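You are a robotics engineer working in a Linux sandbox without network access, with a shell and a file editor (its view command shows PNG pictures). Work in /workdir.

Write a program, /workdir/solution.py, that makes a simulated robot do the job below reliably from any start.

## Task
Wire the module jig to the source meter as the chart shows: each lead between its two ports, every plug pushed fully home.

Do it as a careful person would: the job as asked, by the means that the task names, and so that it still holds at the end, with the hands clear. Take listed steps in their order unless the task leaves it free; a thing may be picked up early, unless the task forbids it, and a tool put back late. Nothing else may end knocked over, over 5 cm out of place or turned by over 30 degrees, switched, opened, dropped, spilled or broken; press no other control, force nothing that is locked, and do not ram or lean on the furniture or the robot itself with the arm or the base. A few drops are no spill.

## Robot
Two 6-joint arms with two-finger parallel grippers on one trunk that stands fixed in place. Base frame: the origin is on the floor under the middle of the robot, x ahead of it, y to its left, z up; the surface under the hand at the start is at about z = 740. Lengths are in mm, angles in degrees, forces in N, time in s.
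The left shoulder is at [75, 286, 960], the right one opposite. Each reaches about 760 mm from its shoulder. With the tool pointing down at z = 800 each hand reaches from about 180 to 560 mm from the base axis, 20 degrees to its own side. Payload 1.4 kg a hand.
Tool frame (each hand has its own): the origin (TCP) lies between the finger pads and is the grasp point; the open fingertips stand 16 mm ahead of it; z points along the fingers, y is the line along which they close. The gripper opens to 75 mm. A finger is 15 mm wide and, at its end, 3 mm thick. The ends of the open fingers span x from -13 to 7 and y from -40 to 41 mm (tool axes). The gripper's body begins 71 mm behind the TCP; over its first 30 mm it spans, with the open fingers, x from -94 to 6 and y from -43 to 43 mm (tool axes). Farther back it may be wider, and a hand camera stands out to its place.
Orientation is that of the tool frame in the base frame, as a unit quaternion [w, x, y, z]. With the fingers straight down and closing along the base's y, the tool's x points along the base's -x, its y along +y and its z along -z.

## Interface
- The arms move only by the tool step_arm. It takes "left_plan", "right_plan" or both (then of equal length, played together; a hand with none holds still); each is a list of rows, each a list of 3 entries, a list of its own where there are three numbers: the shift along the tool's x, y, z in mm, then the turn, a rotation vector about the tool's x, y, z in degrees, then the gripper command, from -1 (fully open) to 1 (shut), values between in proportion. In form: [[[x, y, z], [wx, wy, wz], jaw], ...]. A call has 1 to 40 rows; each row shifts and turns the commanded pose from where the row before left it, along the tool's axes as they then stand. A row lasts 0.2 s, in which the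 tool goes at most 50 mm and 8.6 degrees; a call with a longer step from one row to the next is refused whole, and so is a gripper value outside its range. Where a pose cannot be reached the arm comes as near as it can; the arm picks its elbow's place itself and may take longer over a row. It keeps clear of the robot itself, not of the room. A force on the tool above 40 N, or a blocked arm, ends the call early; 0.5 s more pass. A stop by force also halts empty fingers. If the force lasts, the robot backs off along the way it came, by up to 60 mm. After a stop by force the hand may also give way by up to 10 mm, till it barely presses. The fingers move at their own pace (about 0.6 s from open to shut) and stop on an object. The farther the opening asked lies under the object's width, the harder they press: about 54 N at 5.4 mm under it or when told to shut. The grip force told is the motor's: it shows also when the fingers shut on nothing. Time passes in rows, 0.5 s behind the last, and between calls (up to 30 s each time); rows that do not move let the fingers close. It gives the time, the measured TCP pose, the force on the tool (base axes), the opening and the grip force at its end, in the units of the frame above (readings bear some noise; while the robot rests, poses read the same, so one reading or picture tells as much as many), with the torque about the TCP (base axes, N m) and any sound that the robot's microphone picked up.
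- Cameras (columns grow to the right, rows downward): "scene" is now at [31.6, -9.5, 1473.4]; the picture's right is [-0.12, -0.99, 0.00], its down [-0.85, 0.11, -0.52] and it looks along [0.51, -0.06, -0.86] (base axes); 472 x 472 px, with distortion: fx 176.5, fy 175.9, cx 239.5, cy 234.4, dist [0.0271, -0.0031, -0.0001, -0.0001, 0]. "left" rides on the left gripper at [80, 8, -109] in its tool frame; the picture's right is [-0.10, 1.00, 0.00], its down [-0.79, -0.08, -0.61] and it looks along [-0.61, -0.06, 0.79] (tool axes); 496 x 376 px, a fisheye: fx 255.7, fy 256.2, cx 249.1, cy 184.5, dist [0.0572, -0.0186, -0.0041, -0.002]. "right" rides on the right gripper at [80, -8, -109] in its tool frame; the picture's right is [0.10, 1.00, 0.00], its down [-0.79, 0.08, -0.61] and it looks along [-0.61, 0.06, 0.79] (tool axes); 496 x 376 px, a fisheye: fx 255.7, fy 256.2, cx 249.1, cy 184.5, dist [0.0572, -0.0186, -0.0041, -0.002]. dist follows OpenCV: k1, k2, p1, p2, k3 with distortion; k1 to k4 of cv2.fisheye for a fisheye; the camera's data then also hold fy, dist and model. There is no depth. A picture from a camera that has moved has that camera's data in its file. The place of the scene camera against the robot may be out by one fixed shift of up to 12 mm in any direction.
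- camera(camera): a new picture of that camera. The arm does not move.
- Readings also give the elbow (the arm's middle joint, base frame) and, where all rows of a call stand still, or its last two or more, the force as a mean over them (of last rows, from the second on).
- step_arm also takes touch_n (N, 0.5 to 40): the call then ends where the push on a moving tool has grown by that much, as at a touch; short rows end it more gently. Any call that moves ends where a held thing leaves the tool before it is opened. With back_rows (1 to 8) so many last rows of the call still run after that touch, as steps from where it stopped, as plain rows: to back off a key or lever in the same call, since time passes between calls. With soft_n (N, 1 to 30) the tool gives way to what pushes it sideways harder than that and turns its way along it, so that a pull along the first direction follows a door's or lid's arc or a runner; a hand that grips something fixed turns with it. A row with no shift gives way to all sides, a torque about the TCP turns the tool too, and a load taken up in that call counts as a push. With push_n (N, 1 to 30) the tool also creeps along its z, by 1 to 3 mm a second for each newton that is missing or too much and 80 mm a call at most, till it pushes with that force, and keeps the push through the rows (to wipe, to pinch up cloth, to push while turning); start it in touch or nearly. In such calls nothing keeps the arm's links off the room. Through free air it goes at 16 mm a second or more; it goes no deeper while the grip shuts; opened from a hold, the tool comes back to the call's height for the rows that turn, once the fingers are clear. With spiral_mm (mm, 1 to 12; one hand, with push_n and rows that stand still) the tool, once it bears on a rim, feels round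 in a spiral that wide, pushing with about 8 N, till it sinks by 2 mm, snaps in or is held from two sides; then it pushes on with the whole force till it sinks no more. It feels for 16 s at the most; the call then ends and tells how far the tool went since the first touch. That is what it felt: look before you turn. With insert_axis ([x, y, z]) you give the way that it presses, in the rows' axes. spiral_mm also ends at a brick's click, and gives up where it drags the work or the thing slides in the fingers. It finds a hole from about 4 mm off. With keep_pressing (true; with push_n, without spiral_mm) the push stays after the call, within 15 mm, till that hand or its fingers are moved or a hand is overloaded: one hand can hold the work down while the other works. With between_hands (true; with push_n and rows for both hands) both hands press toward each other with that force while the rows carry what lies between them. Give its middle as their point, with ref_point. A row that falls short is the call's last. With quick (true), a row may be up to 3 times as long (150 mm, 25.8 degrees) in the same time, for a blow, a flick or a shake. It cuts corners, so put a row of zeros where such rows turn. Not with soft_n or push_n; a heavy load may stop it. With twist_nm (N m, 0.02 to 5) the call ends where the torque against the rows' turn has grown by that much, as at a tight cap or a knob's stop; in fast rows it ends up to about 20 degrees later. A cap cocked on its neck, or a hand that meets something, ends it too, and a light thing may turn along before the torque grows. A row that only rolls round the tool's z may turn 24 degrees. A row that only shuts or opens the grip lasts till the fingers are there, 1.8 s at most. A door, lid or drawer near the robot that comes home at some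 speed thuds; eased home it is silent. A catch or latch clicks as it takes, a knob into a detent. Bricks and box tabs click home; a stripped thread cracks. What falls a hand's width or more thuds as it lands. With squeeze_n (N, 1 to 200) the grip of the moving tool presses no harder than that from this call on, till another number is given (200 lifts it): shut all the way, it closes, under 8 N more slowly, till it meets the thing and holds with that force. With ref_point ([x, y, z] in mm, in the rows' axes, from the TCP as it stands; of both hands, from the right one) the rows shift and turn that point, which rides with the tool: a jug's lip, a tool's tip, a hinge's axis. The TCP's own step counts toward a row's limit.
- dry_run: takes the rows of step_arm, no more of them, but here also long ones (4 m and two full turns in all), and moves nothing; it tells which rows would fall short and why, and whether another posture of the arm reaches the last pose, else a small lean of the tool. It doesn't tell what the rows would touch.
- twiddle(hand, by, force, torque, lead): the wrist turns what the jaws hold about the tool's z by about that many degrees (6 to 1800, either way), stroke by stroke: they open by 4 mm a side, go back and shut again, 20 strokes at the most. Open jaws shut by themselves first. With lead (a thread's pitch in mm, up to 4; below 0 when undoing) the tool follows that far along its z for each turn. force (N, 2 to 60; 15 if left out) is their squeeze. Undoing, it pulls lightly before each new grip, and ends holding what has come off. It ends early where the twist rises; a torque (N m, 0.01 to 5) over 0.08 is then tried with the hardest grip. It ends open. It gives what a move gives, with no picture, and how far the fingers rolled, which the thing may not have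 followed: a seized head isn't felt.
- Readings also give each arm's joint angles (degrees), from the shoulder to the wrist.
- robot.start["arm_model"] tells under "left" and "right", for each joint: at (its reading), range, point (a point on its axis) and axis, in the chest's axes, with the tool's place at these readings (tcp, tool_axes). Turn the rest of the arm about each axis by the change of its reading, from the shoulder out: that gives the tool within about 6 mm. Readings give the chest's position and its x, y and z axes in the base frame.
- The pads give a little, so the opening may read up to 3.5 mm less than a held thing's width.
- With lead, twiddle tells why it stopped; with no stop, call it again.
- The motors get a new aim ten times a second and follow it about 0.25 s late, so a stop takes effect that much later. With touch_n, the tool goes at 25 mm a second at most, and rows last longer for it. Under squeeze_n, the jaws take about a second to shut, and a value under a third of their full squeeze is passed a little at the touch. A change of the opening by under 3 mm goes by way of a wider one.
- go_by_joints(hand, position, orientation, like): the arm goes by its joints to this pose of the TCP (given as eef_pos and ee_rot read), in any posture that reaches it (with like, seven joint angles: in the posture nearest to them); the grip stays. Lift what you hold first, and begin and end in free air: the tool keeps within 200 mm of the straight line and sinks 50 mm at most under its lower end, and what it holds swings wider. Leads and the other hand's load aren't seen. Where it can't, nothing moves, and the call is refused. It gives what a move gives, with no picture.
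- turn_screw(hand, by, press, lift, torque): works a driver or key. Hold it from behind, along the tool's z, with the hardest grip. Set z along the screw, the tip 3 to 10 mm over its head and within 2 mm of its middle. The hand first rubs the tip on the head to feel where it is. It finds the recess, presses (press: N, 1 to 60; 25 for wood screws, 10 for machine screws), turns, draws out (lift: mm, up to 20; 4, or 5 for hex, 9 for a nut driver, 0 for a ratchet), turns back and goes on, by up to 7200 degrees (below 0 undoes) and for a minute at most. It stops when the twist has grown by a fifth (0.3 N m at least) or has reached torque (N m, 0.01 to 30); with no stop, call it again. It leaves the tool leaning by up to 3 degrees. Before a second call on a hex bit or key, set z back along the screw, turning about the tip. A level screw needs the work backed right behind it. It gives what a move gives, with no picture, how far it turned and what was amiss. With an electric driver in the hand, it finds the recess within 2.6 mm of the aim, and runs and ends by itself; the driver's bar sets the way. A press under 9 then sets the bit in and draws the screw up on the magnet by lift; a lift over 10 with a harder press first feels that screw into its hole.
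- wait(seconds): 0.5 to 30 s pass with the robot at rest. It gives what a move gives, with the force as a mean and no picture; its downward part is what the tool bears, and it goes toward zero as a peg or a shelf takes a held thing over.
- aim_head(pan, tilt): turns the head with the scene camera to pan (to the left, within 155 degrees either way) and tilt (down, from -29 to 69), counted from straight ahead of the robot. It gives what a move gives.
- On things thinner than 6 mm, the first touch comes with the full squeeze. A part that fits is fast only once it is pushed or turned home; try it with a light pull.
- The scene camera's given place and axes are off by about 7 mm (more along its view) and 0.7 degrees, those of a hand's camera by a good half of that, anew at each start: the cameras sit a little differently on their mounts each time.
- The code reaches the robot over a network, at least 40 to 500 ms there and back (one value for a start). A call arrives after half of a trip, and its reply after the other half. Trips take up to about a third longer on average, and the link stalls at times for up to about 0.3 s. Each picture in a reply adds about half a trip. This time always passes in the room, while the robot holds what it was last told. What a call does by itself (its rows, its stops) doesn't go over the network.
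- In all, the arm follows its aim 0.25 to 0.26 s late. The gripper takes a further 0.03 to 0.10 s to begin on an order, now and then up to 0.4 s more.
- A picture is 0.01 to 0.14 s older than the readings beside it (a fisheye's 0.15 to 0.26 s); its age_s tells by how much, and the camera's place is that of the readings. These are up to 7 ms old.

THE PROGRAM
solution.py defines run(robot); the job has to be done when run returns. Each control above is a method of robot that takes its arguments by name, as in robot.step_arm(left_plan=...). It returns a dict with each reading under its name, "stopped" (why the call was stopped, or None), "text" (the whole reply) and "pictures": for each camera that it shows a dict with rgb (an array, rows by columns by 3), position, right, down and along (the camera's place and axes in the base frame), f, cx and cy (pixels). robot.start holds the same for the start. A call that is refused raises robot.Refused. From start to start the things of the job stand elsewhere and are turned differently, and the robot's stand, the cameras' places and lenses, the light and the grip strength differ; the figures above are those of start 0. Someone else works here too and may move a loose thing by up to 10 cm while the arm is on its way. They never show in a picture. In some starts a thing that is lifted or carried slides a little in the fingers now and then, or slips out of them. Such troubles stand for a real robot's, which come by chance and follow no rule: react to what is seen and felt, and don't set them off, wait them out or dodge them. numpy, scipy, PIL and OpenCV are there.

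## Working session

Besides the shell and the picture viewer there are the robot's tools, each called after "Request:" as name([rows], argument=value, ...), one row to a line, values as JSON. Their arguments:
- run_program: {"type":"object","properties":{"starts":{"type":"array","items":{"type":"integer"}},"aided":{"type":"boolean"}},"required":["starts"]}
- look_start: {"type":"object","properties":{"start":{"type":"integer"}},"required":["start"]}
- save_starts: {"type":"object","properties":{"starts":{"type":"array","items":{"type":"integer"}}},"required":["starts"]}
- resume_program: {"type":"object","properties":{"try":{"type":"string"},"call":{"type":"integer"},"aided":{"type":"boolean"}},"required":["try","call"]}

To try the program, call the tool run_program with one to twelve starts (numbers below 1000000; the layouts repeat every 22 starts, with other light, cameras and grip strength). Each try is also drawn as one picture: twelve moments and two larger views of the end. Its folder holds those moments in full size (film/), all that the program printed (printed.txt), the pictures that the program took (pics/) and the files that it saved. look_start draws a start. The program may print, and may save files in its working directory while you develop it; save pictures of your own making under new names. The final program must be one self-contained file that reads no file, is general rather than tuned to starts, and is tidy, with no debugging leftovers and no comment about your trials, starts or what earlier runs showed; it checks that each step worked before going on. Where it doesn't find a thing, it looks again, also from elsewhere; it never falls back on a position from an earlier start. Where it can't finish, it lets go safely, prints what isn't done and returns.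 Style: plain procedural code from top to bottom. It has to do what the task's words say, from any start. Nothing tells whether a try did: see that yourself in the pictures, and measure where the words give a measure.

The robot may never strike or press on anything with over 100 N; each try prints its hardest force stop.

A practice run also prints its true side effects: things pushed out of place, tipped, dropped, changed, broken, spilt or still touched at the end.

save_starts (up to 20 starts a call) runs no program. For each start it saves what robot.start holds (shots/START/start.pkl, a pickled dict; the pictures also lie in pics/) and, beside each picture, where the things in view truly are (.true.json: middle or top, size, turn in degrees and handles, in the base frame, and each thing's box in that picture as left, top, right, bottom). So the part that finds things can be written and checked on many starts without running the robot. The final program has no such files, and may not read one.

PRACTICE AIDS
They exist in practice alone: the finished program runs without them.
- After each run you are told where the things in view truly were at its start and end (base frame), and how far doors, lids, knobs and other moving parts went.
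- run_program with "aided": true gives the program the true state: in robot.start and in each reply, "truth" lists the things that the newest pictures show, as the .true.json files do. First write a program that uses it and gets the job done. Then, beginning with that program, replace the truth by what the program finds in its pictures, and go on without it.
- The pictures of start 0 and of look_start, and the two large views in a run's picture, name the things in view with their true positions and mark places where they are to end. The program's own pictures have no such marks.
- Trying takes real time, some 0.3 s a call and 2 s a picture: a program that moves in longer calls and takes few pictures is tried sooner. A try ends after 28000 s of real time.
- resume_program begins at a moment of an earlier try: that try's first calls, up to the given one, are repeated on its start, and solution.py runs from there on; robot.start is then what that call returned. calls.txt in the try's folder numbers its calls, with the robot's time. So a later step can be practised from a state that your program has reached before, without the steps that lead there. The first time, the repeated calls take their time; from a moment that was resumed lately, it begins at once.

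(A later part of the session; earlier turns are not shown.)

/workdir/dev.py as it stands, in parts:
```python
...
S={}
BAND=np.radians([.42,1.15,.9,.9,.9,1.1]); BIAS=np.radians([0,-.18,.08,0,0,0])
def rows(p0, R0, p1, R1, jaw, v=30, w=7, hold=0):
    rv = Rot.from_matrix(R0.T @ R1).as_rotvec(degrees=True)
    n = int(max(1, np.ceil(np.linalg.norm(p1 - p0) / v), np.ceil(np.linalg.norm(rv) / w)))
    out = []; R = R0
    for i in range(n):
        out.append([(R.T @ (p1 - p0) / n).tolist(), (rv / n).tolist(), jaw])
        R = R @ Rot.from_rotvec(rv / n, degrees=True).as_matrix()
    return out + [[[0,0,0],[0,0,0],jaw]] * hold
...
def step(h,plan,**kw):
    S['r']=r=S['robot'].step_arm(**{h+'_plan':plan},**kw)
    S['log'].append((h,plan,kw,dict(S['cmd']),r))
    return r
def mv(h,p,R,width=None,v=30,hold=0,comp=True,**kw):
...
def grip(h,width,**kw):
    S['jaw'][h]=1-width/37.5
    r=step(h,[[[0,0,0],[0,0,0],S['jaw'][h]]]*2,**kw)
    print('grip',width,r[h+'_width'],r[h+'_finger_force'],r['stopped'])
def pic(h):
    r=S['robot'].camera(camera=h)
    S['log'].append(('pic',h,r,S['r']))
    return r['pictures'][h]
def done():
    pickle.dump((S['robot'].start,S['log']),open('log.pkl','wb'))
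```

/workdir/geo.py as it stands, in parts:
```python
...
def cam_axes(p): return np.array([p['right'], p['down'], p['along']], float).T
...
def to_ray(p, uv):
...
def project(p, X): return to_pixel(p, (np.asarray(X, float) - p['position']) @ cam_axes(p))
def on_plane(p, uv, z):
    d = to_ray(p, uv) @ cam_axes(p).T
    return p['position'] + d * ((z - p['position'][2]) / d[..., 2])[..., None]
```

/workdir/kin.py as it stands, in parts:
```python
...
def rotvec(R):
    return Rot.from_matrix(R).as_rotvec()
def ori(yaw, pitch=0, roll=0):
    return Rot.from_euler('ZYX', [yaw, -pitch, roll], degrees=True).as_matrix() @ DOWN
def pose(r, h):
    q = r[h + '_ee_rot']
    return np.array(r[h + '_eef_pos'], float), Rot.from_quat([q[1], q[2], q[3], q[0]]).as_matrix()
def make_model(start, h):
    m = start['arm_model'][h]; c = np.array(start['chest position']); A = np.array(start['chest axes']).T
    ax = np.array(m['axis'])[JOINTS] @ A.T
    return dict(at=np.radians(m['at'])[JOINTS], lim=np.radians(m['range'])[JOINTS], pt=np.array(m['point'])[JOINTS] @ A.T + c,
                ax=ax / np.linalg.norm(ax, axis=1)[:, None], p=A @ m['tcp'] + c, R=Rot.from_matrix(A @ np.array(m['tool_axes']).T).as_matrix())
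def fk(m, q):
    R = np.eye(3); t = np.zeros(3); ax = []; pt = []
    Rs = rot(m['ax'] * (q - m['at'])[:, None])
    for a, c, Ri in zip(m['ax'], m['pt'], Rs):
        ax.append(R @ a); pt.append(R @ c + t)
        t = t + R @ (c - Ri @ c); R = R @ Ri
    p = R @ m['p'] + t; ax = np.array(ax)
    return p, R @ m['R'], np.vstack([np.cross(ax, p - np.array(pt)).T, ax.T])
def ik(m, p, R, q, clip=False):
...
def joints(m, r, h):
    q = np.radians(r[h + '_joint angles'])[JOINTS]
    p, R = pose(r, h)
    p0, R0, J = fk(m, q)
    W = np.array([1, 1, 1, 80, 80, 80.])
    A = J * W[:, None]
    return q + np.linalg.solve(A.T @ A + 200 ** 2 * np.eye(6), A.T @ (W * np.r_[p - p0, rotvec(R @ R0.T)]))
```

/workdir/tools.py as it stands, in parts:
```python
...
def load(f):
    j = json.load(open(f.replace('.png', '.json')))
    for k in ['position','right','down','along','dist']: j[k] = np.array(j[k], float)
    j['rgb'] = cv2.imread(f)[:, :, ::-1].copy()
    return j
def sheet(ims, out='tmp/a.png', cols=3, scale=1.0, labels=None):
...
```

View /workdir/tmp/a.png

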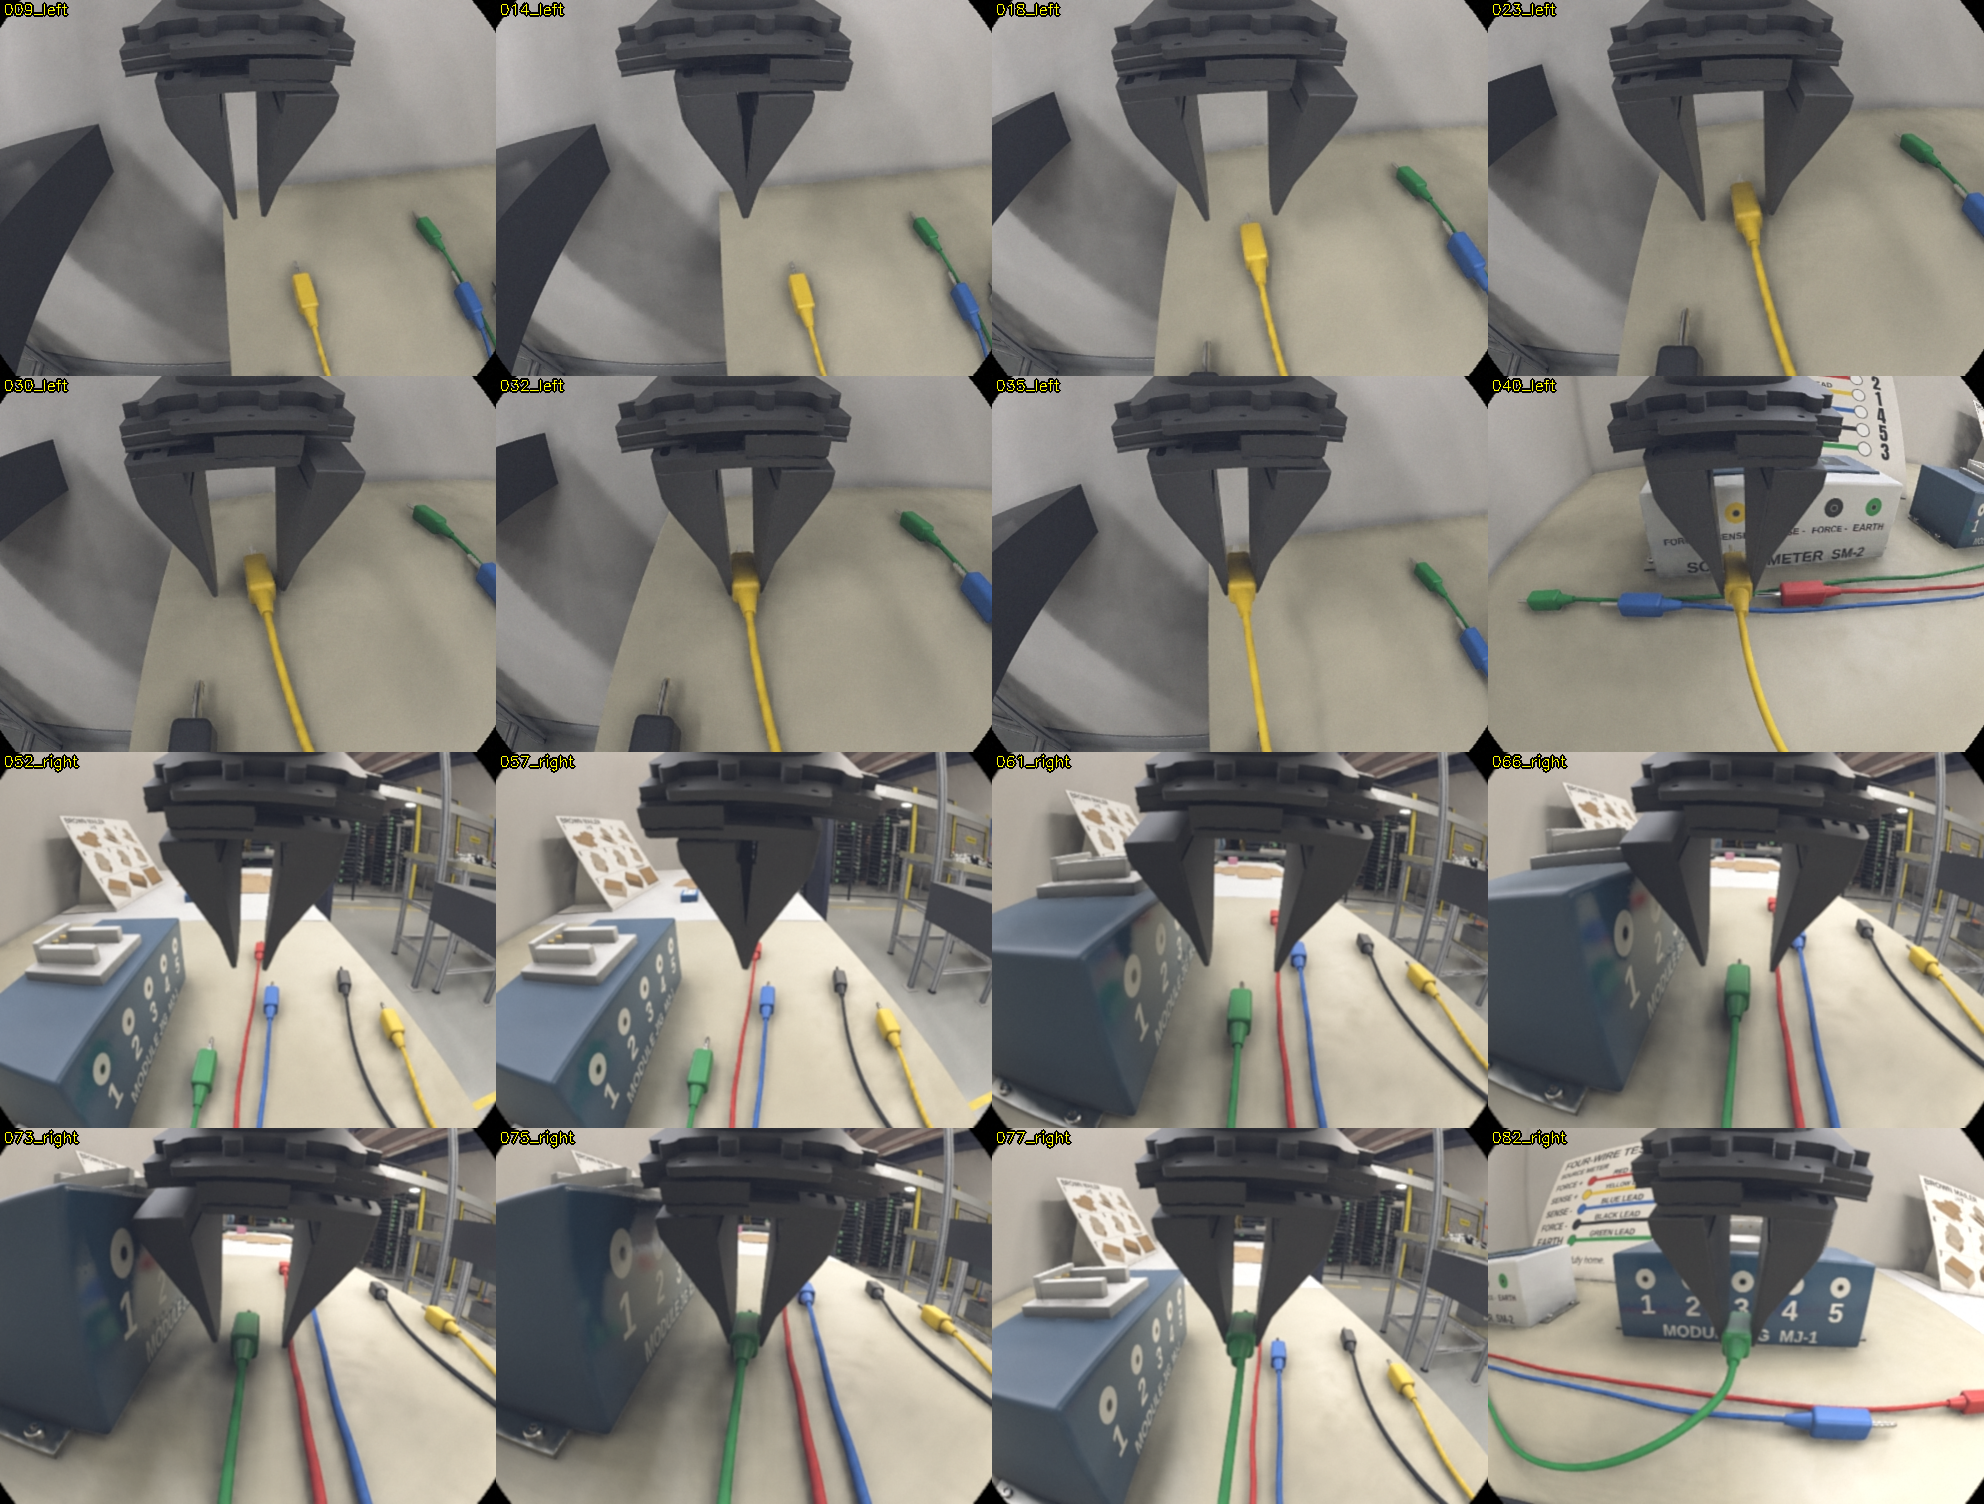

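View /workdir/tmp/b.png

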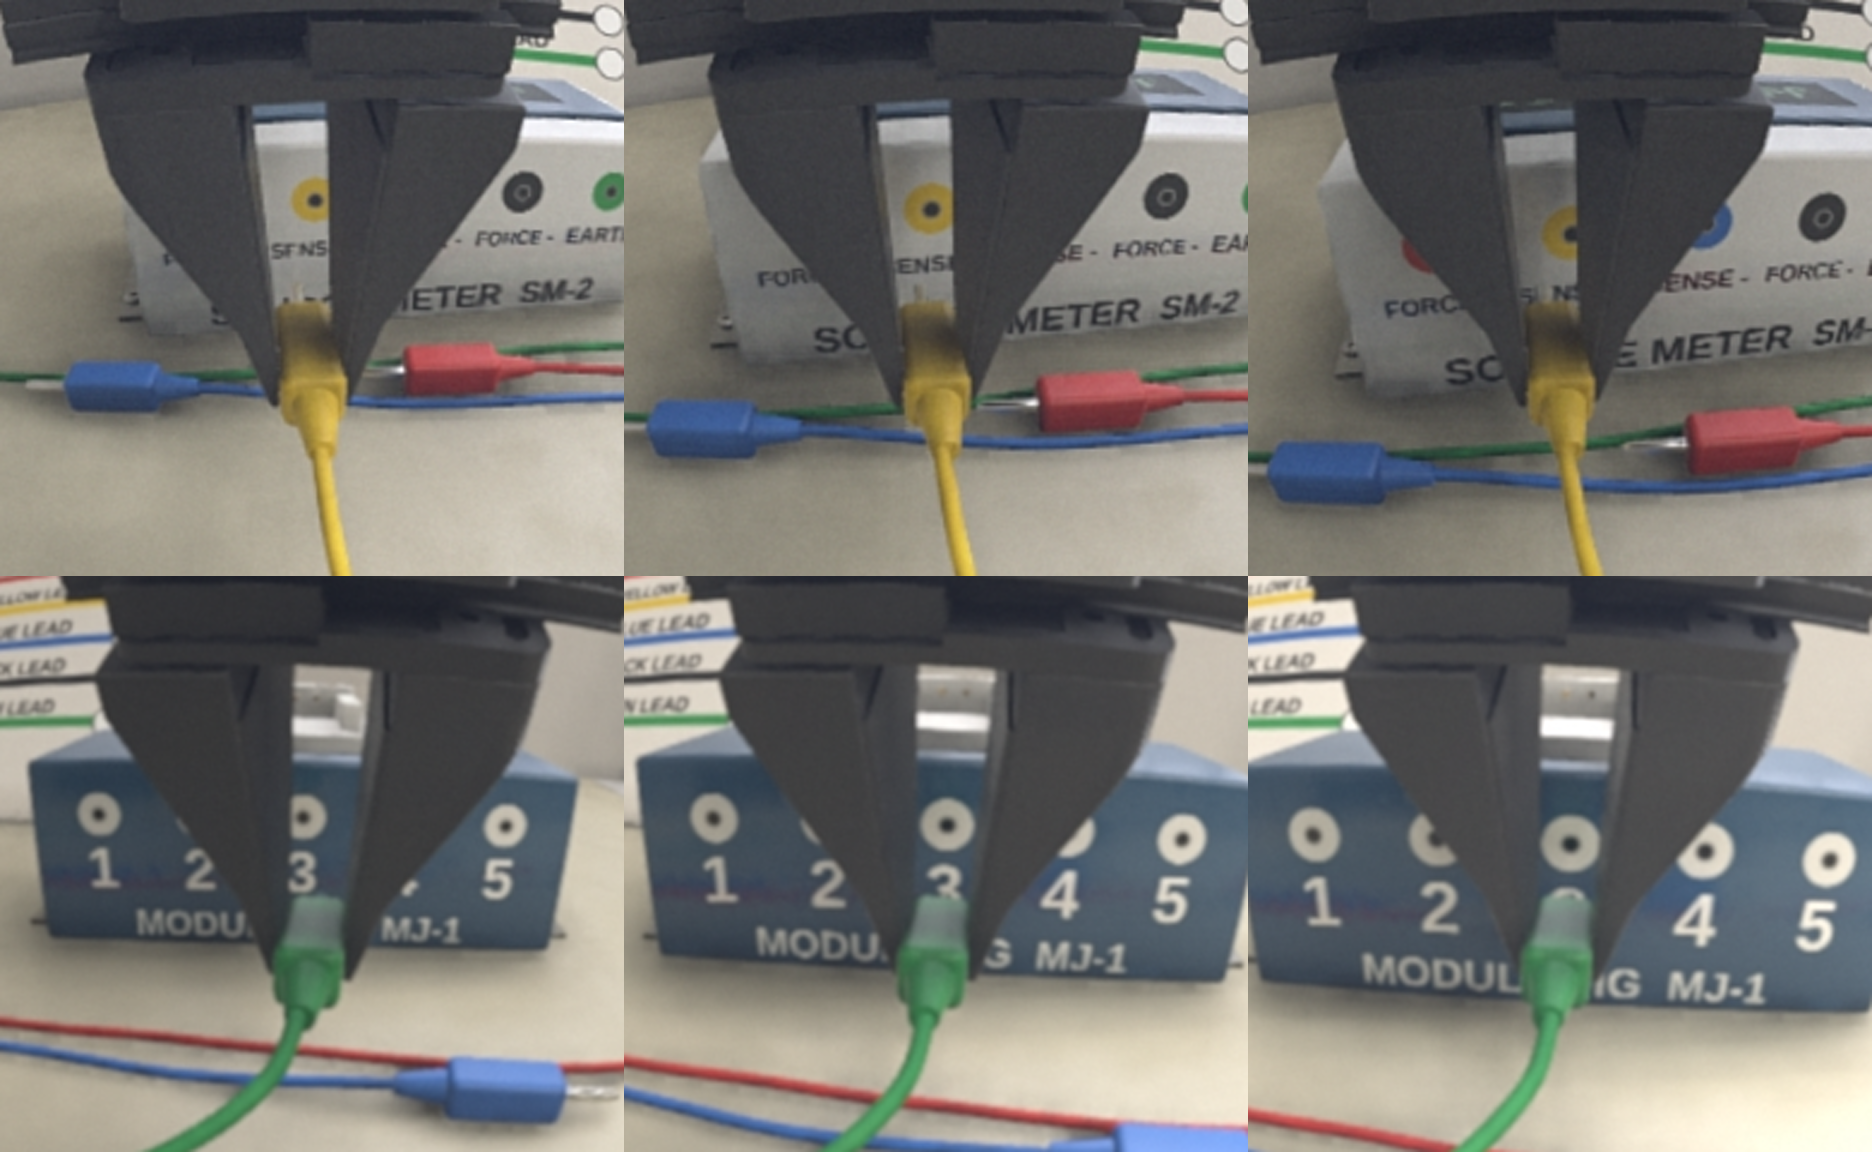

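```bash
cd /workdir; cat > an2.py <<'EOF'
from kin import *; from geo import *; import pickle,sys
from scipy.optimize import least_squares
np.set_printoptions(precision=1,suppress=True,linewidth=220)
s,log=pickle.load(open('runs/005_start0/log.pkl','rb'))
L=[(h,s['pictures'][h],s['truth'],s) for h in ()]+[(e[1],e[2]['pictures'][e[1]],e[2]['truth'],e[3]) for e in log if e[0]=='pic' and e[1]!='scene']
print(L[0][2]); print(L[-1][2]); print([k for k in log[0][4]])
EOF
python3 an2.py
```

```text
[{'name': 'red lead', 'centre': [473.0, -157.0, 743.0], 'corners': [[450.0, -385.0, 747.0], [495.0, 71.0, 747.0], [495.0, 71.0, 747.0], [450.0, -385.0, 747.0]], 'top_z': 747.0}, {'name': 'red plug', 'centre': [498.0, 102.0, 747.0], 'size': [14.0, 14.0, 66.0], 'yaw': -99.0, 'tilt': 90, 'foot_top_z': [740.0, 754.0]}, {'name': 'red plug', 'centre': [447.0, -416.0, 747.0], 'size': [14.0, 14.0, 66.0], 'yaw': 83.0, 'tilt': 90, 'foot_top_z': [740.0, 754.0]}, {'name': 'yellow lead', 'centre': [356.0, 18.0, 743.0], 'corners': [[327.0, -204.0, 747.0], [359.0, 242.0, 747.0], [359.0, 242.0, 747.0], [327.0, -204.0, 747.0]], 'top_z': 747.0}, {'name': 'yellow plug', 'centre': [359.0, 273.0, 747.0], 'size': [14.0, 14.0, 66.0], 'yaw': -89.0, 'tilt': 90, 'foot_top_z': [740.0, 754.0]}, {'name': 'yellow plug', 'centre': [332.0, -235.0, 747.0], 'size': [14.0, 14.0, 66.0], 'yaw': 120.0, 'tilt': 90, 'foot_top_z': [740.0, 754.0]}, {'name': 'blue lead', 'centre': [471.0, -37.0, 743.0], 'corners': [[445.0, -264.0, 747.0], [500.0, 191.0, 747.0], [500.0, 191.0, 747.0], [445.0, -264.0, 747.0]], 'top_z': 747.0}, {'name': 'blue plug', 'centre': [504.0, 221.0, 747.0], 'size': [14.0, 14.0, 66.0], 'yaw': -118.0, 'tilt': 90, 'foot_top_z': [740.0, 754.0]}, {'name': 'blue plug', 'centre': [441.0, -295.0, 747.0], 'size':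 [14.0, 14.0, 66.0], 'yaw': 83.0, 'tilt': 90, 'foot_top_z': [740.0, 754.0]}, {'name': 'black lead', 'centre': [342.0, -78.0, 743.0], 'corners': [[360.0, -298.0, 747.0], [360.0, -298.0, 747.0], [322.0, 144.0, 747.0], [322.0, 144.0, 747.0]], 'top_z': 747.0}, {'name': 'black plug', 'centre': [324.0, 175.0, 747.0], 'size': [14.0, 14.0, 66.0], 'yaw': -108.0, 'tilt': 90, 'foot_top_z': [740.0, 754.0]}, {'name': 'black plug', 'centre': [353.0, -328.0, 747.0], 'size': [14.0, 14.0, 66.0], 'yaw': 44.0, 'tilt': 90, 'foot_top_z': [740.0, 754.0]}, {'name': 'green lead', 'centre': [507.0, 55.0, 743.0], 'corners': [[497.0, -174.0, 747.0], [516.0, 284.0, 747.0], [516.0, 284.0, 747.0], [497.0, -174.0, 747.0]], 'top_z': 747.0}, {'name': 'green plug', 'centre': [518.0, 315.0, 747.0], 'size': [14.0, 14.0, 66.0], 'yaw': -84.0, 'tilt': 90, 'foot_top_z': [740.0, 754.0]}, {'name': 'green plug', 'centre': [496.0, -205.0, 747.0], 'size': [14.0, 14.0, 66.0], 'yaw': 88.0, 'tilt': 90, 'foot_top_z': [740.0, 754.0]}]
[{'name': 'red lead', 'centre': [469.0, -157.0, 743.0], 'corners': [[450.0, -385.0, 747.0], [480.0, 72.0, 747.0], [480.0, 72.0, 747.0], [450.0, -385.0, 747.0]], 'top_z': 747.0}, {'name': 'red plug', 'centre': [483.0, 103.0, 747.0], 'size': [14.0, 14.0, 66.0], 'yaw': -109.0, 'tilt': 90, 'foot_top_z': [740.0, 755.0]}, {'name': 'red plug', 'centre': [447.0, -416.0, 747.0], 'size': [14.0, 14.0, 66.0], 'yaw': 86.0, 'tilt': 90, 'foot_top_z': [740.0, 754.0]}, {'name': 'yellow lead', 'centre': [362.0, 2.0, 751.0], 'corners': [[335.0, -216.0, 747.0], [471.0, 157.0, 784.0], [406.0, 145.0, 768.0], [335.0, -216.0, 747.0]], 'top_z': 784.0}, {'name': 'yellow plug', 'centre': [503.0, 156.0, 783.0], 'size': [14.0, 14.0, 66.0], 'yaw': -34.0, 'tilt': 89, 'foot_top_z': [775.0, 792.0]}, {'name': 'yellow plug',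 'centre': [331.0, -247.0, 747.0], 'size': [14.0, 14.0, 66.0], 'yaw': 141.0, 'tilt': 90, 'foot_top_z': [740.0, 754.0]}, {'name': 'blue lead', 'centre': [459.0, -38.0, 743.0], 'corners': [[445.0, -266.0, 747.0], [485.0, 186.0, 747.0], [485.0, 186.0, 747.0], [445.0, -266.0, 747.0]], 'top_z': 747.0}, {'name': 'blue plug', 'centre': [500.0, 213.0, 747.0], 'size': [14.0, 14.0, 66.0], 'yaw': -149.0, 'tilt': 90, 'foot_top_z': [740.0, 754.0]}, {'name': 'blue plug', 'centre': [441.0, -297.0, 747.0], 'size': [14.0, 14.0, 66.0], 'yaw': 86.0, 'tilt': 90, 'foot_top_z': [740.0, 754.0]}, {'name': 'black lead', 'centre': [342.0, -78.0, 743.0], 'corners': [[360.0, -298.0, 747.0], [360.0, -298.0, 747.0], [321.0, 145.0, 747.0], [321.0, 145.0, 747.0]], 'top_z': 747.0}, {'name': 'black plug', 'centre': [324.0, 175.0, 747.0], 'size': [14.0, 14.0, 66.0], 'yaw': -112.0, 'tilt': 90, 'foot_top_z': [740.0, 754.0]}, {'name': 'black plug', 'centre': [353.0, -328.0, 747.0], 'size': [14.0, 14.0, 66.0], 'yaw': 48.0, 'tilt': 90, 'foot_top_z': [740.0, 754.0]}, {'name': 'green lead', 'centre': [449.0, -48.0, 752.0], 'corners': [[463.0, -236.0, 786.0], [512.0, 166.0, 747.0], [512.0, 166.0, 747.0], [424.0, -216.0, 775.0]], 'top_z': 786.0}, {'name': 'green plug', 'centre': [519.0, 197.0, 747.0], 'size': [14.0, 14.0, 66.0], 'yaw': 147.0, 'tilt': 90, 'foot_top_z': [740.0, 754.0]}, {'name': 'green plug', 'centre': [494.0, -237.0, 785.0], 'size': [14.0, 14.0, 66.0], 'yaw': -27.0, 'tilt': 88, 'foot_top_z': [776.0, 793.0]}, {'name': 'wiring chart', 'centre': [826.0, 19.0, 873.0], 'size': [420.0, 193.0, 265.0], 'yaw': -101.0, 'tilt': 0, 'foot_top_z': [740.0, 1005.0]}]
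['stopped', 'text', 'time', 'left_eef_pos', 'left_ee_rot', 'left_force', 'left_moment', 'left_width', 'left_finger_force', 'left_joint angles', 'left_elbow', 'right_eef_pos', 'right_ee_rot', 'right_force', 'right_moment', 'right_width', 'right_finger_force', 'right_joint angles', 'right_elbow', "left joints allow a turn about the tool's z of", 'chest position', 'chest axes', 'head pan, tilt', 'truth', 'pictures']
```

```bash
cd /workdir; cat > an2.py <<'EOF'
from kin import *; from geo import *; import pickle,sys
from tools import *
from scipy.optimize import least_squares
np.set_printoptions(precision=1,suppress=True,linewidth=220)
s,log=pickle.load(open('runs/005_start0/log.pkl','rb'))
def px(L,ox,oy): 
    a=(np.array(L,float)-[ox,oy]+.5)/2.4-.5+[120,50]; return np.array([495,375])-a
for h,uv,idx,bot,top,front in [('right',px([(1313,835),(1570,844),(1705,851),(1829,860)],1248,576),[0,2,3,4],px([(1300,994),(1800,1009)],1248,576),px([(1300,765),(1800,790)],1248,576),px([(1565,896)],1248,576)),
   ('left',px([(1571,234),(1706,222),(1822,217)],1248,0),[1,2,3],px([(1400,395),(1800,367)],1248,0),px([(1545,140),(1820,135)],1248,0),px([(1551,303)],1248,0))]:
    e=[e for e in log if e[0]=='pic' and e[1]==h][-1]; p=e[2]['pictures'][h]; r=e[3]
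    def pts(x): return x[:3]+np.outer((2-np.array(idx))*40,[x[3],np.sqrt(1-x[3]**2-x[4]**2),x[4]])
    f=least_squares(lambda x:(project(p,pts(x))-uv).ravel(),[550,100 if h=='left' else -238,790,0,0])
    print(h,f.x[:3],np.degrees(f.x[3:]),f.fun,pose(r,h)[0])
    n=np.array([1,-f.x[3],0])
    for u in (bot,top):
        d=to_ray(p,u)@cam_axes(p).T; print(p['position']+d*((f.x[:3]-p['position'])@n/(d@n))[:,None])
    P,R=pose(r,h)
    print('front top',on_plane(p,front,P[2]-2), R.T@(p['position']-P))
EOF
python3 an2.py; python3 -c "
from tools import *
sheet([load('runs/003_start0/pics/049_right.png')['rgb'][::-1,::-1][225:285,195:320],load('runs/003_start0/pics/047_right.png')['rgb'][::-1,::-1][225:285,205:330],load('runs/003_start0/pics/040_left.png')['rgb'][::-1,::-1][198:258,215:340],load('runs/003_start0/pics/042_left.png')['rgb'][::-1,::-1][130:190,180:305]],scale=7,cols=2)"
```

```text
right [ 540.5 -238.1  800.1] [-2.8 -1.1] [ 0.  -0.  -0.1  0.1  0.2 -0.1 -0.1  0.1] [ 489.7 -237.   795.7]
[[ 536.1 -147.2  740.7]
 [ 544.4 -319.9  748.9]]
[[ 536.5 -155.2  820.5]
 [ 543.7 -304.5  822.1]]
front top [[ 513.9 -238.9  793.7]] [  79.9   -8.5 -108.2]
left [537.9  98.2 807.5] [-4.7  1.1] [ 0.   0.2 -0.  -0.4  0.   0.2] [492.3 147.1 798.3]
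[[530.2 192.6 761.9]
 [541.4  55.9 749.3]]
[[534.2 144.1 835. ]
 [540.8  63.2 832.8]]
front top [[518.  145.7 796.3]] [  80.1    8.6 -109.9]
```

View /workdir/tmp/a.png

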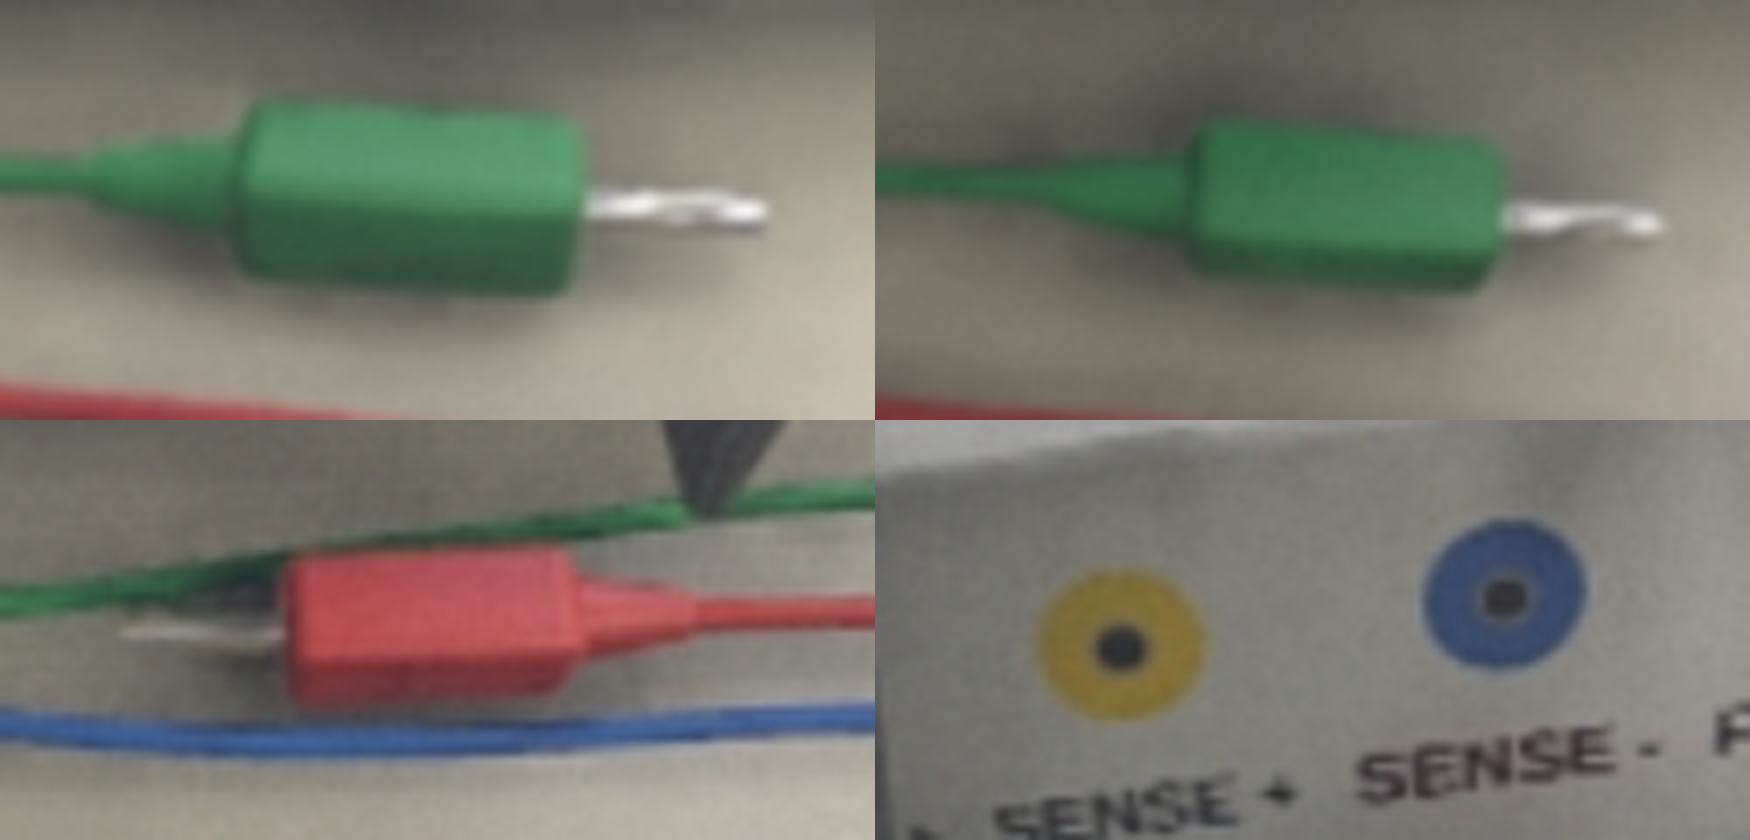

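```bash
cd /workdir; cat > solution.py <<'EOF'
import sys; sys.path.insert(0,'/workdir')
from dev import *
def short(r,h):
    o='left' if h=='right' else 'right'
    print('   '+' | '.join(l for l in r['text'].split('\n') if not l.startswith((o+'_','chest','head',h+'_elbow','truth'))))
def tr(h):
    pic(h); print('   TRUE',[(t['centre'],t['tilt'],t['foot_top_z']) for t in S['log'][-1][2]['truth'] if 'plug' in t['name'] and t['centre'][2]>755 and (t['centre'][1]>-50)==(h=='left')])
def run(robot):
    s,log=pickle.load(open('/workdir/runs/005_start0/log.pkl','rb'))
    print(list(robot.start))
    S.update(robot=robot,r=log[-1][3],M={h:make_model(s,h) for h in H},cmd=[e for e in log if e[0]!='pic'][-1][3],jaw={h:1 for h in H},log=[])
    for h,d,pit in [('right',[0,.8,11.5],30),('left',[0,-7.6,14],20)]:
        P,_=pose(S['r'],h); R=ori(0,pit)
        mv(h,P+d+[-25,0,0],R,v=8); mv(h,P+d+[-3,0,0],R,v=8); tr(h)
        r=step(h,[[[0,0,0],[0,0,0],1]]*3,push_n=15,spiral_mm=5,insert_axis=(R.T@[1,0,0]).tolist()); short(r,h); tr(h)
        r=step(h,[[[0,0,0],[0,0,0],1]]*3); short(r,h); tr(h)
        r=step(h,[[[0,0,0],[0,0,0],1]]*15,push_n=25,insert_axis=(R.T@[1,0,0]).tolist()); short(r,h); tr(h)
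        grip(h,24);short(S['r'],h); tr(h)
    done()
EOF
```

```text
(no output)
```

Request:
resume_program(try="runs/005_start0", call=74, aided=true)

```text
start 0: the program ran to its end; ended at 117 s after 22 calls; force stops 1, the hardest at 218 N; side effects: none; picture: runs/006_start0/film.png
truly, at the start (base frame, mm): red lead middle [473.0, -157.0, 743.0]; red plug middle [498.0, 102.0, 747.0], turned -99.0 degrees; red plug middle [447.0, -416.0, 747.0], turned 83.0 degrees; yellow lead middle [356.0, 18.0, 743.0]; yellow plug middle [359.0, 273.0, 747.0], turned -89.0 degrees; yellow plug middle [332.0, -235.0, 747.0], turned 120.0 degrees; blue lead middle [471.0, -37.0, 743.0]; blue plug middle [504.0, 221.0, 747.0], turned -118.0 degrees; blue plug middle [441.0, -295.0, 747.0], turned 83.0 degrees; black lead middle [342.0, -78.0, 743.0]; black plug middle [324.0, 175.0, 747.0], turned -108.0 degrees; black plug middle [353.0, -328.0, 747.0], turned 44.0 degrees; green lead middle [507.0, 55.0, 743.0]; green plug middle [518.0, 315.0, 747.0], turned -84.0 degrees; green plug middle [496.0, -205.0, 747.0], turned 88.0 degrees
truly, at the end (base frame, mm): red lead middle [469.0, -157.0, 743.0]; red plug middle [483.0, 103.0, 747.0], turned -108.0 degrees; red plug middle [447.0, -416.0, 747.0], turned 86.0 degrees; yellow lead middle [363.0, 3.0, 744.0]; yellow plug middle [505.0, 161.0, 756.0], turned -135.0 degrees; yellow plug middle [331.0, -247.0, 747.0], turned 30.0 degrees; blue lead middle [459.0, -38.0, 743.0]; blue plug middle [500.0, 213.0, 747.0], turned -154.0 degrees; blue plug middle [441.0, -297.0, 747.0], turned 84.0 degrees; black lead middle [342.0, -78.0, 743.0]; black plug middle [324.0, 175.0, 747.0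], turned -120.0 degrees; black plug middle [353.0, -328.0, 747.0], turned 55.0 degrees; green lead middle [449.0, -45.0, 745.0]; green plug middle [520.0, 198.0, 747.0], turned -87.0 degrees; green plug middle [500.0, -250.0, 748.0], turned -22.0 degrees; wiring chart middle [826.0, 19.0, 873.0], turned -101.0 degrees
ut the tool's z of: [110.0, -120.0]
   TRUE []
left [469.5 141.9 812.2] err [ 1.7  2.9 -1.8] [0.2 0.3 0.6] F [3.8, -0.8, -0.1] 13.4 54.0 None
left [491.5 141.9 812.2] err [0.4 0.  1.2] [-0.4 -0.  -0.2] F [-4.5, 1.6, -0.2] 13.4 53.9 None
   TRUE [([498.0, 150.0, 798.0], 88, [790.0, 806.0])]
   time: 109.5 | left_eef_pos: [506.9, 141.9, 804.2] | left_ee_rot: [0.032, 0.019, 0.999, 0.019] | left_force: [-5.0, -0.7, 2.5] | left_mean force: [-10.75, 1.58, 1.18] | left_moment: [0.06, 0.17, 0.01] | left_width: 13.4 | left_finger_force: 53.7 | left_joint angles: [19.1, 62.7, 0.0, 48.9, 65.6, 93.3, 16.8] | left joints allow a turn about the tool's z of: [140.0, -100.0] | the left tool went since the first touch: [3.1, -0.8, -1.0]
   TRUE [([508.0, 149.0, 792.0], 72, [774.0, 809.0])]
   time: 111.1 | left_eef_pos: [506.9, 141.8, 804.0] | left_ee_rot: [0.032, 0.019, 0.999, 0.019] | left_force: [-5.2, -0.6, 3.4] | left_mean force: [-4.87, -0.16, 3.37] | left_moment: [0.06, 0.18, 0.0] | left_width: 13.4 | left_finger_force: 53.7 | left_joint angles: [19.1, 62.7, 0.0, 48.9, 65.6, 93.3, 16.8] | left joints allow a turn about the tool's z of: [140.0, -100.0]
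   TRUE [([508.0, 148.0, 792.0], 72, [774.0, 809.0])]
   time: 115.1 | left_eef_pos: [489.4, 143.3, 772.7] | left_ee_rot: [-0.064, 0.014, 0.997, 0.045] | left_force: [-27.8, 8.4, 11.9] | left_mean force: [-16.71, 3.36, 4.97] | left_moment: [-1.79, -5.92, 0.47] | left_width: 13.6 | left_finger_force: 54.2 | left_joint angles: [19.3, 84.7, 0.0, 14.5, 89.4, 92.5, 17.9] | left hand out of reach, approached as far as the arm can: row 5 (row 5: the arm can't take that pose from this posture; short by 0.0 mm and 0.0 degrees) | left joints allow a turn about the tool's z of: [140.0, -100.0] | stops so far: 1, the hardest at 218 N | stopped in row 6 (left hand): the force on the tool passed its limit at 218 N (the readings are from after the stop); the commanded pose is now the measured one
   TRUE [([508.0, 147.0, 790.0], 69, [771.0, 809.0])]
grip 24 24.4 0.0 None
   time: 116.6 | left_eef_pos: [508.0, 137.6, 799.3] | left_ee_rot: [-0.018, 0.015, 0.999, 0.026] | left_force: [-0.9, 1.1, 6.9] | left_mean force: [-2.58, 1.31, 7.33] | left_moment: [-0.26, -0.5, -0.04] | left_width: 24.4 | left_finger_force: 0.0 | left_joint angles: [19.1, 82.2, 0.0, 12.1, 88.7, 92.2, 17.4] | left joints allow a turn about the tool's z of: [140.0, -100.0] | stops so far: 1, the hardest at 218 N
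   TRUE [([505.0, 161.0, 756.0], 99, [743.0, 769.0])]
```

```bash
cd /workdir; head -13 runs/006_start0/printed.txt | cut -c1-900; python3 -c "
from tools import *
L=sorted(glob.glob('runs/006_start0/pics/*left.png'));R=sorted(glob.glob('runs/006_start0/pics/*right.png'))
print(L,R)
sheet([load(f)['rgb'][::-1,::-1][70:270,150:350] for f in R[-5:]+L[-5:]],'tmp/b.png',scale=1.8,cols=5)
"
```

```text
['stopped', 'text', 'time', 'left_eef_pos', 'left_ee_rot', 'left_force', 'left_moment', 'left_width', 'left_finger_force', 'left_joint angles', 'left_elbow', 'right_eef_pos', 'right_ee_rot', 'right_force', 'right_moment', 'right_width', 'right_finger_force', 'right_joint angles', 'right_elbow', 'chest position', 'chest axes', 'head pan, tilt', 'taken', 'truth', 'pictures', 'arm_model']
right [ 464.7 -236.2  807.2] err [-1.1 -0.4 -2.9] [-0.2  0.3 -0.5] F [3.6, -0.3, -1.8] 13.6 54.1 None
right [ 486.7 -236.2  807.2] err [-0.4  0.7 -0.7] [-0.1 -0.3  0.2] F [-3.6, 0.1, -0.5] 13.6 54.1 None
   TRUE [([490.0, -235.0, 795.0], 89, [787.0, 803.0])]
   time: 78.6 | right_eef_pos: [503.9, -236.5, 792.7] | right_ee_rot: [0.209, -0.009, 0.978, -0.006] | right_force: [-8.6, -0.9, 0.1] | right_mean force: [-7.56, -0.34, 3.17] | right_moment: [-0.04, -0.02, -0.02] | right_width: 13.6 | right_finger_force: 53.8 | right_joint angles: [9.0, 37.6, 0.0, 99.6, 19.1, 94.0, 7.1] | right joints allow a turn about the tool's z of: [110.0, -130.0] | the right tool went since the first touch: [0.0, -0.3, -15.2]
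   TRUE [([507.0, -236.0, 781.0], 82, [770.0, 793.0])]
   time: 80.2 | right_eef_pos: [504.0, -236.5, 792.8] | right_ee_rot: [0.207, -0.009, 0.978, -0.006] | right_force: [-8.3, -0.6, 0.5] | right_mean force: [-8.11, -0.74, 0.05] | right_moment: [-0.03, -0.03, 0.01] | right_width: 13.6 | right_finger_force: 53.8 | right_joint angles: [8.9, 37.7, 0.0, 99.4, 19.3, 94.0, 7.1] | right joints allow a turn about the tool's z of: [110.0, -130.0]
   TRUE [([507.0, -236.0, 781.0], 82, [770.0, 793.0])]
   time: 84.2 | right_eef_pos: [504.0, -237.0, 788.2] | right_ee_rot: [0.054, -0.03, 0.998, -0.012] | right_force: [-25.1, -2.3, 8.6] | right_mean force: [-17.87, -1.39, 4.92] | right_moment: [0.29, -1.03, 0.22] | right_width: 13.6 | right_finger_force: 53.5 | right_joint angles: [8.4, 52.9, 0.0, 71.1, 50.0, 92.1, 4.8] | right joints allow a turn about the tool's z of: [110.0, -120.0]
   TRUE [([501.0, -236.0, 778.0], 64, [756.0, 799.0])]
grip 24 23.2 0.0 None
   time: 85.7 | right_eef_pos: [504.3, -241.9, 788.8] | right_ee_rot: [0.051, -0.031, 0.998, -0.013] | right_force: [-24.2, -3.2, 8.3] | right_mean force: [-24.41, -2.78, 8.89] | right_moment: [0.32, -0.92, 0.3] | right_width: 23.2 | right_finger_force: 0.0 | right_joint angles: [7.9, 53.0, 0.0, 70.8, 50.5, 92.1, 4.1] | right joints allow a turn about the tool's z of: [110.0, -120.0]
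   TRUE []
['runs/006_start0/pics/103_left.png', 'runs/006_start0/pics/106_left.png', 'runs/006_start0/pics/108_left.png', 'runs/006_start0/pics/110_left.png', 'runs/006_start0/pics/113_left.png'] ['runs/006_start0/pics/090_right.png', 'runs/006_start0/pics/093_right.png', 'runs/006_start0/pics/095_right.png', 'runs/006_start0/pics/098_right.png', 'runs/006_start0/pics/100_right.png']
```

View /workdir/tmp/b.png

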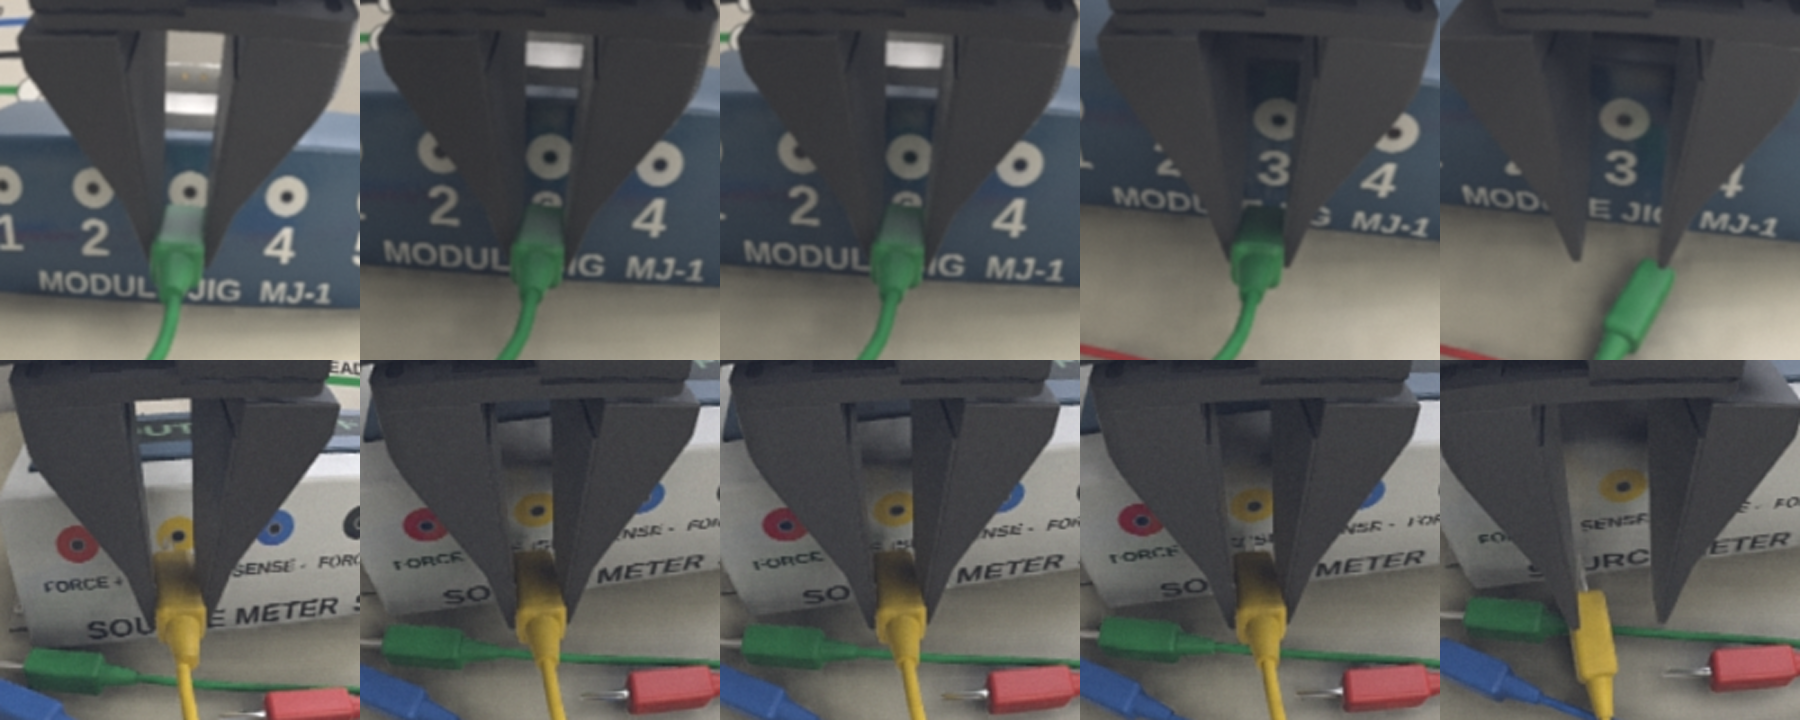

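```bash
cd /workdir; cat >> dev.py <<'EOF'
def short(r,h):
    o='left' if h=='right' else 'right'
    print('   '+' | '.join(l for l in r['text'].split('\n') if not l.startswith((o+'_','chest','head',h+'_elbow','truth',h+' joints allow','time',h+'_ee_rot',h+'_finger',h+'_mean'))).replace(h+'_',''))
def tr(h):
    pic(h); print('   TRUE',[(t['centre'],t['tilt'],t['foot_top_z']) for t in S['log'][-1][2]['truth'] if 'plug' in t['name'] and t['centre'][2]>755 and (t['centre'][1]>-50)==(h=='left')])
KP=np.array([80,80,80,10,10,10.])*1000
def press(h,p,R,F,n=3,**kw):
    m=S['M'][h]; q0=joints(m,S['r'],h); q=ik(m,p,R,q0); J=fk(m,q)[2]
    d=np.linalg.solve(J,np.r_[F,0,0,0])
    pc,Rc=fk(m,q+BIAS+BAND*np.sign(d)*[0,1,1,0,0,0]+J[:3].T@F/KP)[:2]
    plan=rows(*S['cmd'][h],pc,Rc,S['jaw'][h],v=8)
    S['cmd'][h]=(pc,Rc)
    r=step(h,plan,**kw); p1,R1=pose(r,h)
    print('press',F,'err',p1-p,np.degrees(rotvec(R1@R.T))); short(r,h)
EOF
cat > solution.py <<'EOF'
import sys; sys.path.insert(0,'/workdir')
from dev import *
def run(robot):
    s,log=pickle.load(open('/workdir/runs/005_start0/log.pkl','rb'))
    S.update(robot=robot,r=log[-1][3],M={h:make_model(s,h) for h in H},cmd=[e for e in log if e[0]!='pic'][-1][3],jaw={h:1 for h in H},log=[])
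    mv('left',[430,30,830],ori(0,20),v=15)
    mv('right',[420,-110,900],ori(75,55),v=15); pic('right')
    mv('right',[420,-40,890],ori(80,55),v=15); pic('right'); tr('left')
    mv('right',[420,-200,830],ori(0,30),v=15)
    mv('left',[430,140,830],ori(0,20),v=15)
    for h,P,pit in [('right',[499,-236.5,807],30),('left',[496,139,812],20)]:
        R=ori(0,pit); P=np.array(P)
        mv(h,P+[-35,0,0],R,v=8); mv(h,P+[-15,0,0],R,v=8); mv(h,P+[0,0,0],R,v=8); tr(h)
        for f in (1,2,3,5,8,12):
            press(h,P+[8,0,0],R,np.array([f,0,0.])); tr(h)
        mv(h,P+[-15,0,0],R,v=8); tr(h)
    done()
EOF
```

```text
(no output)
```

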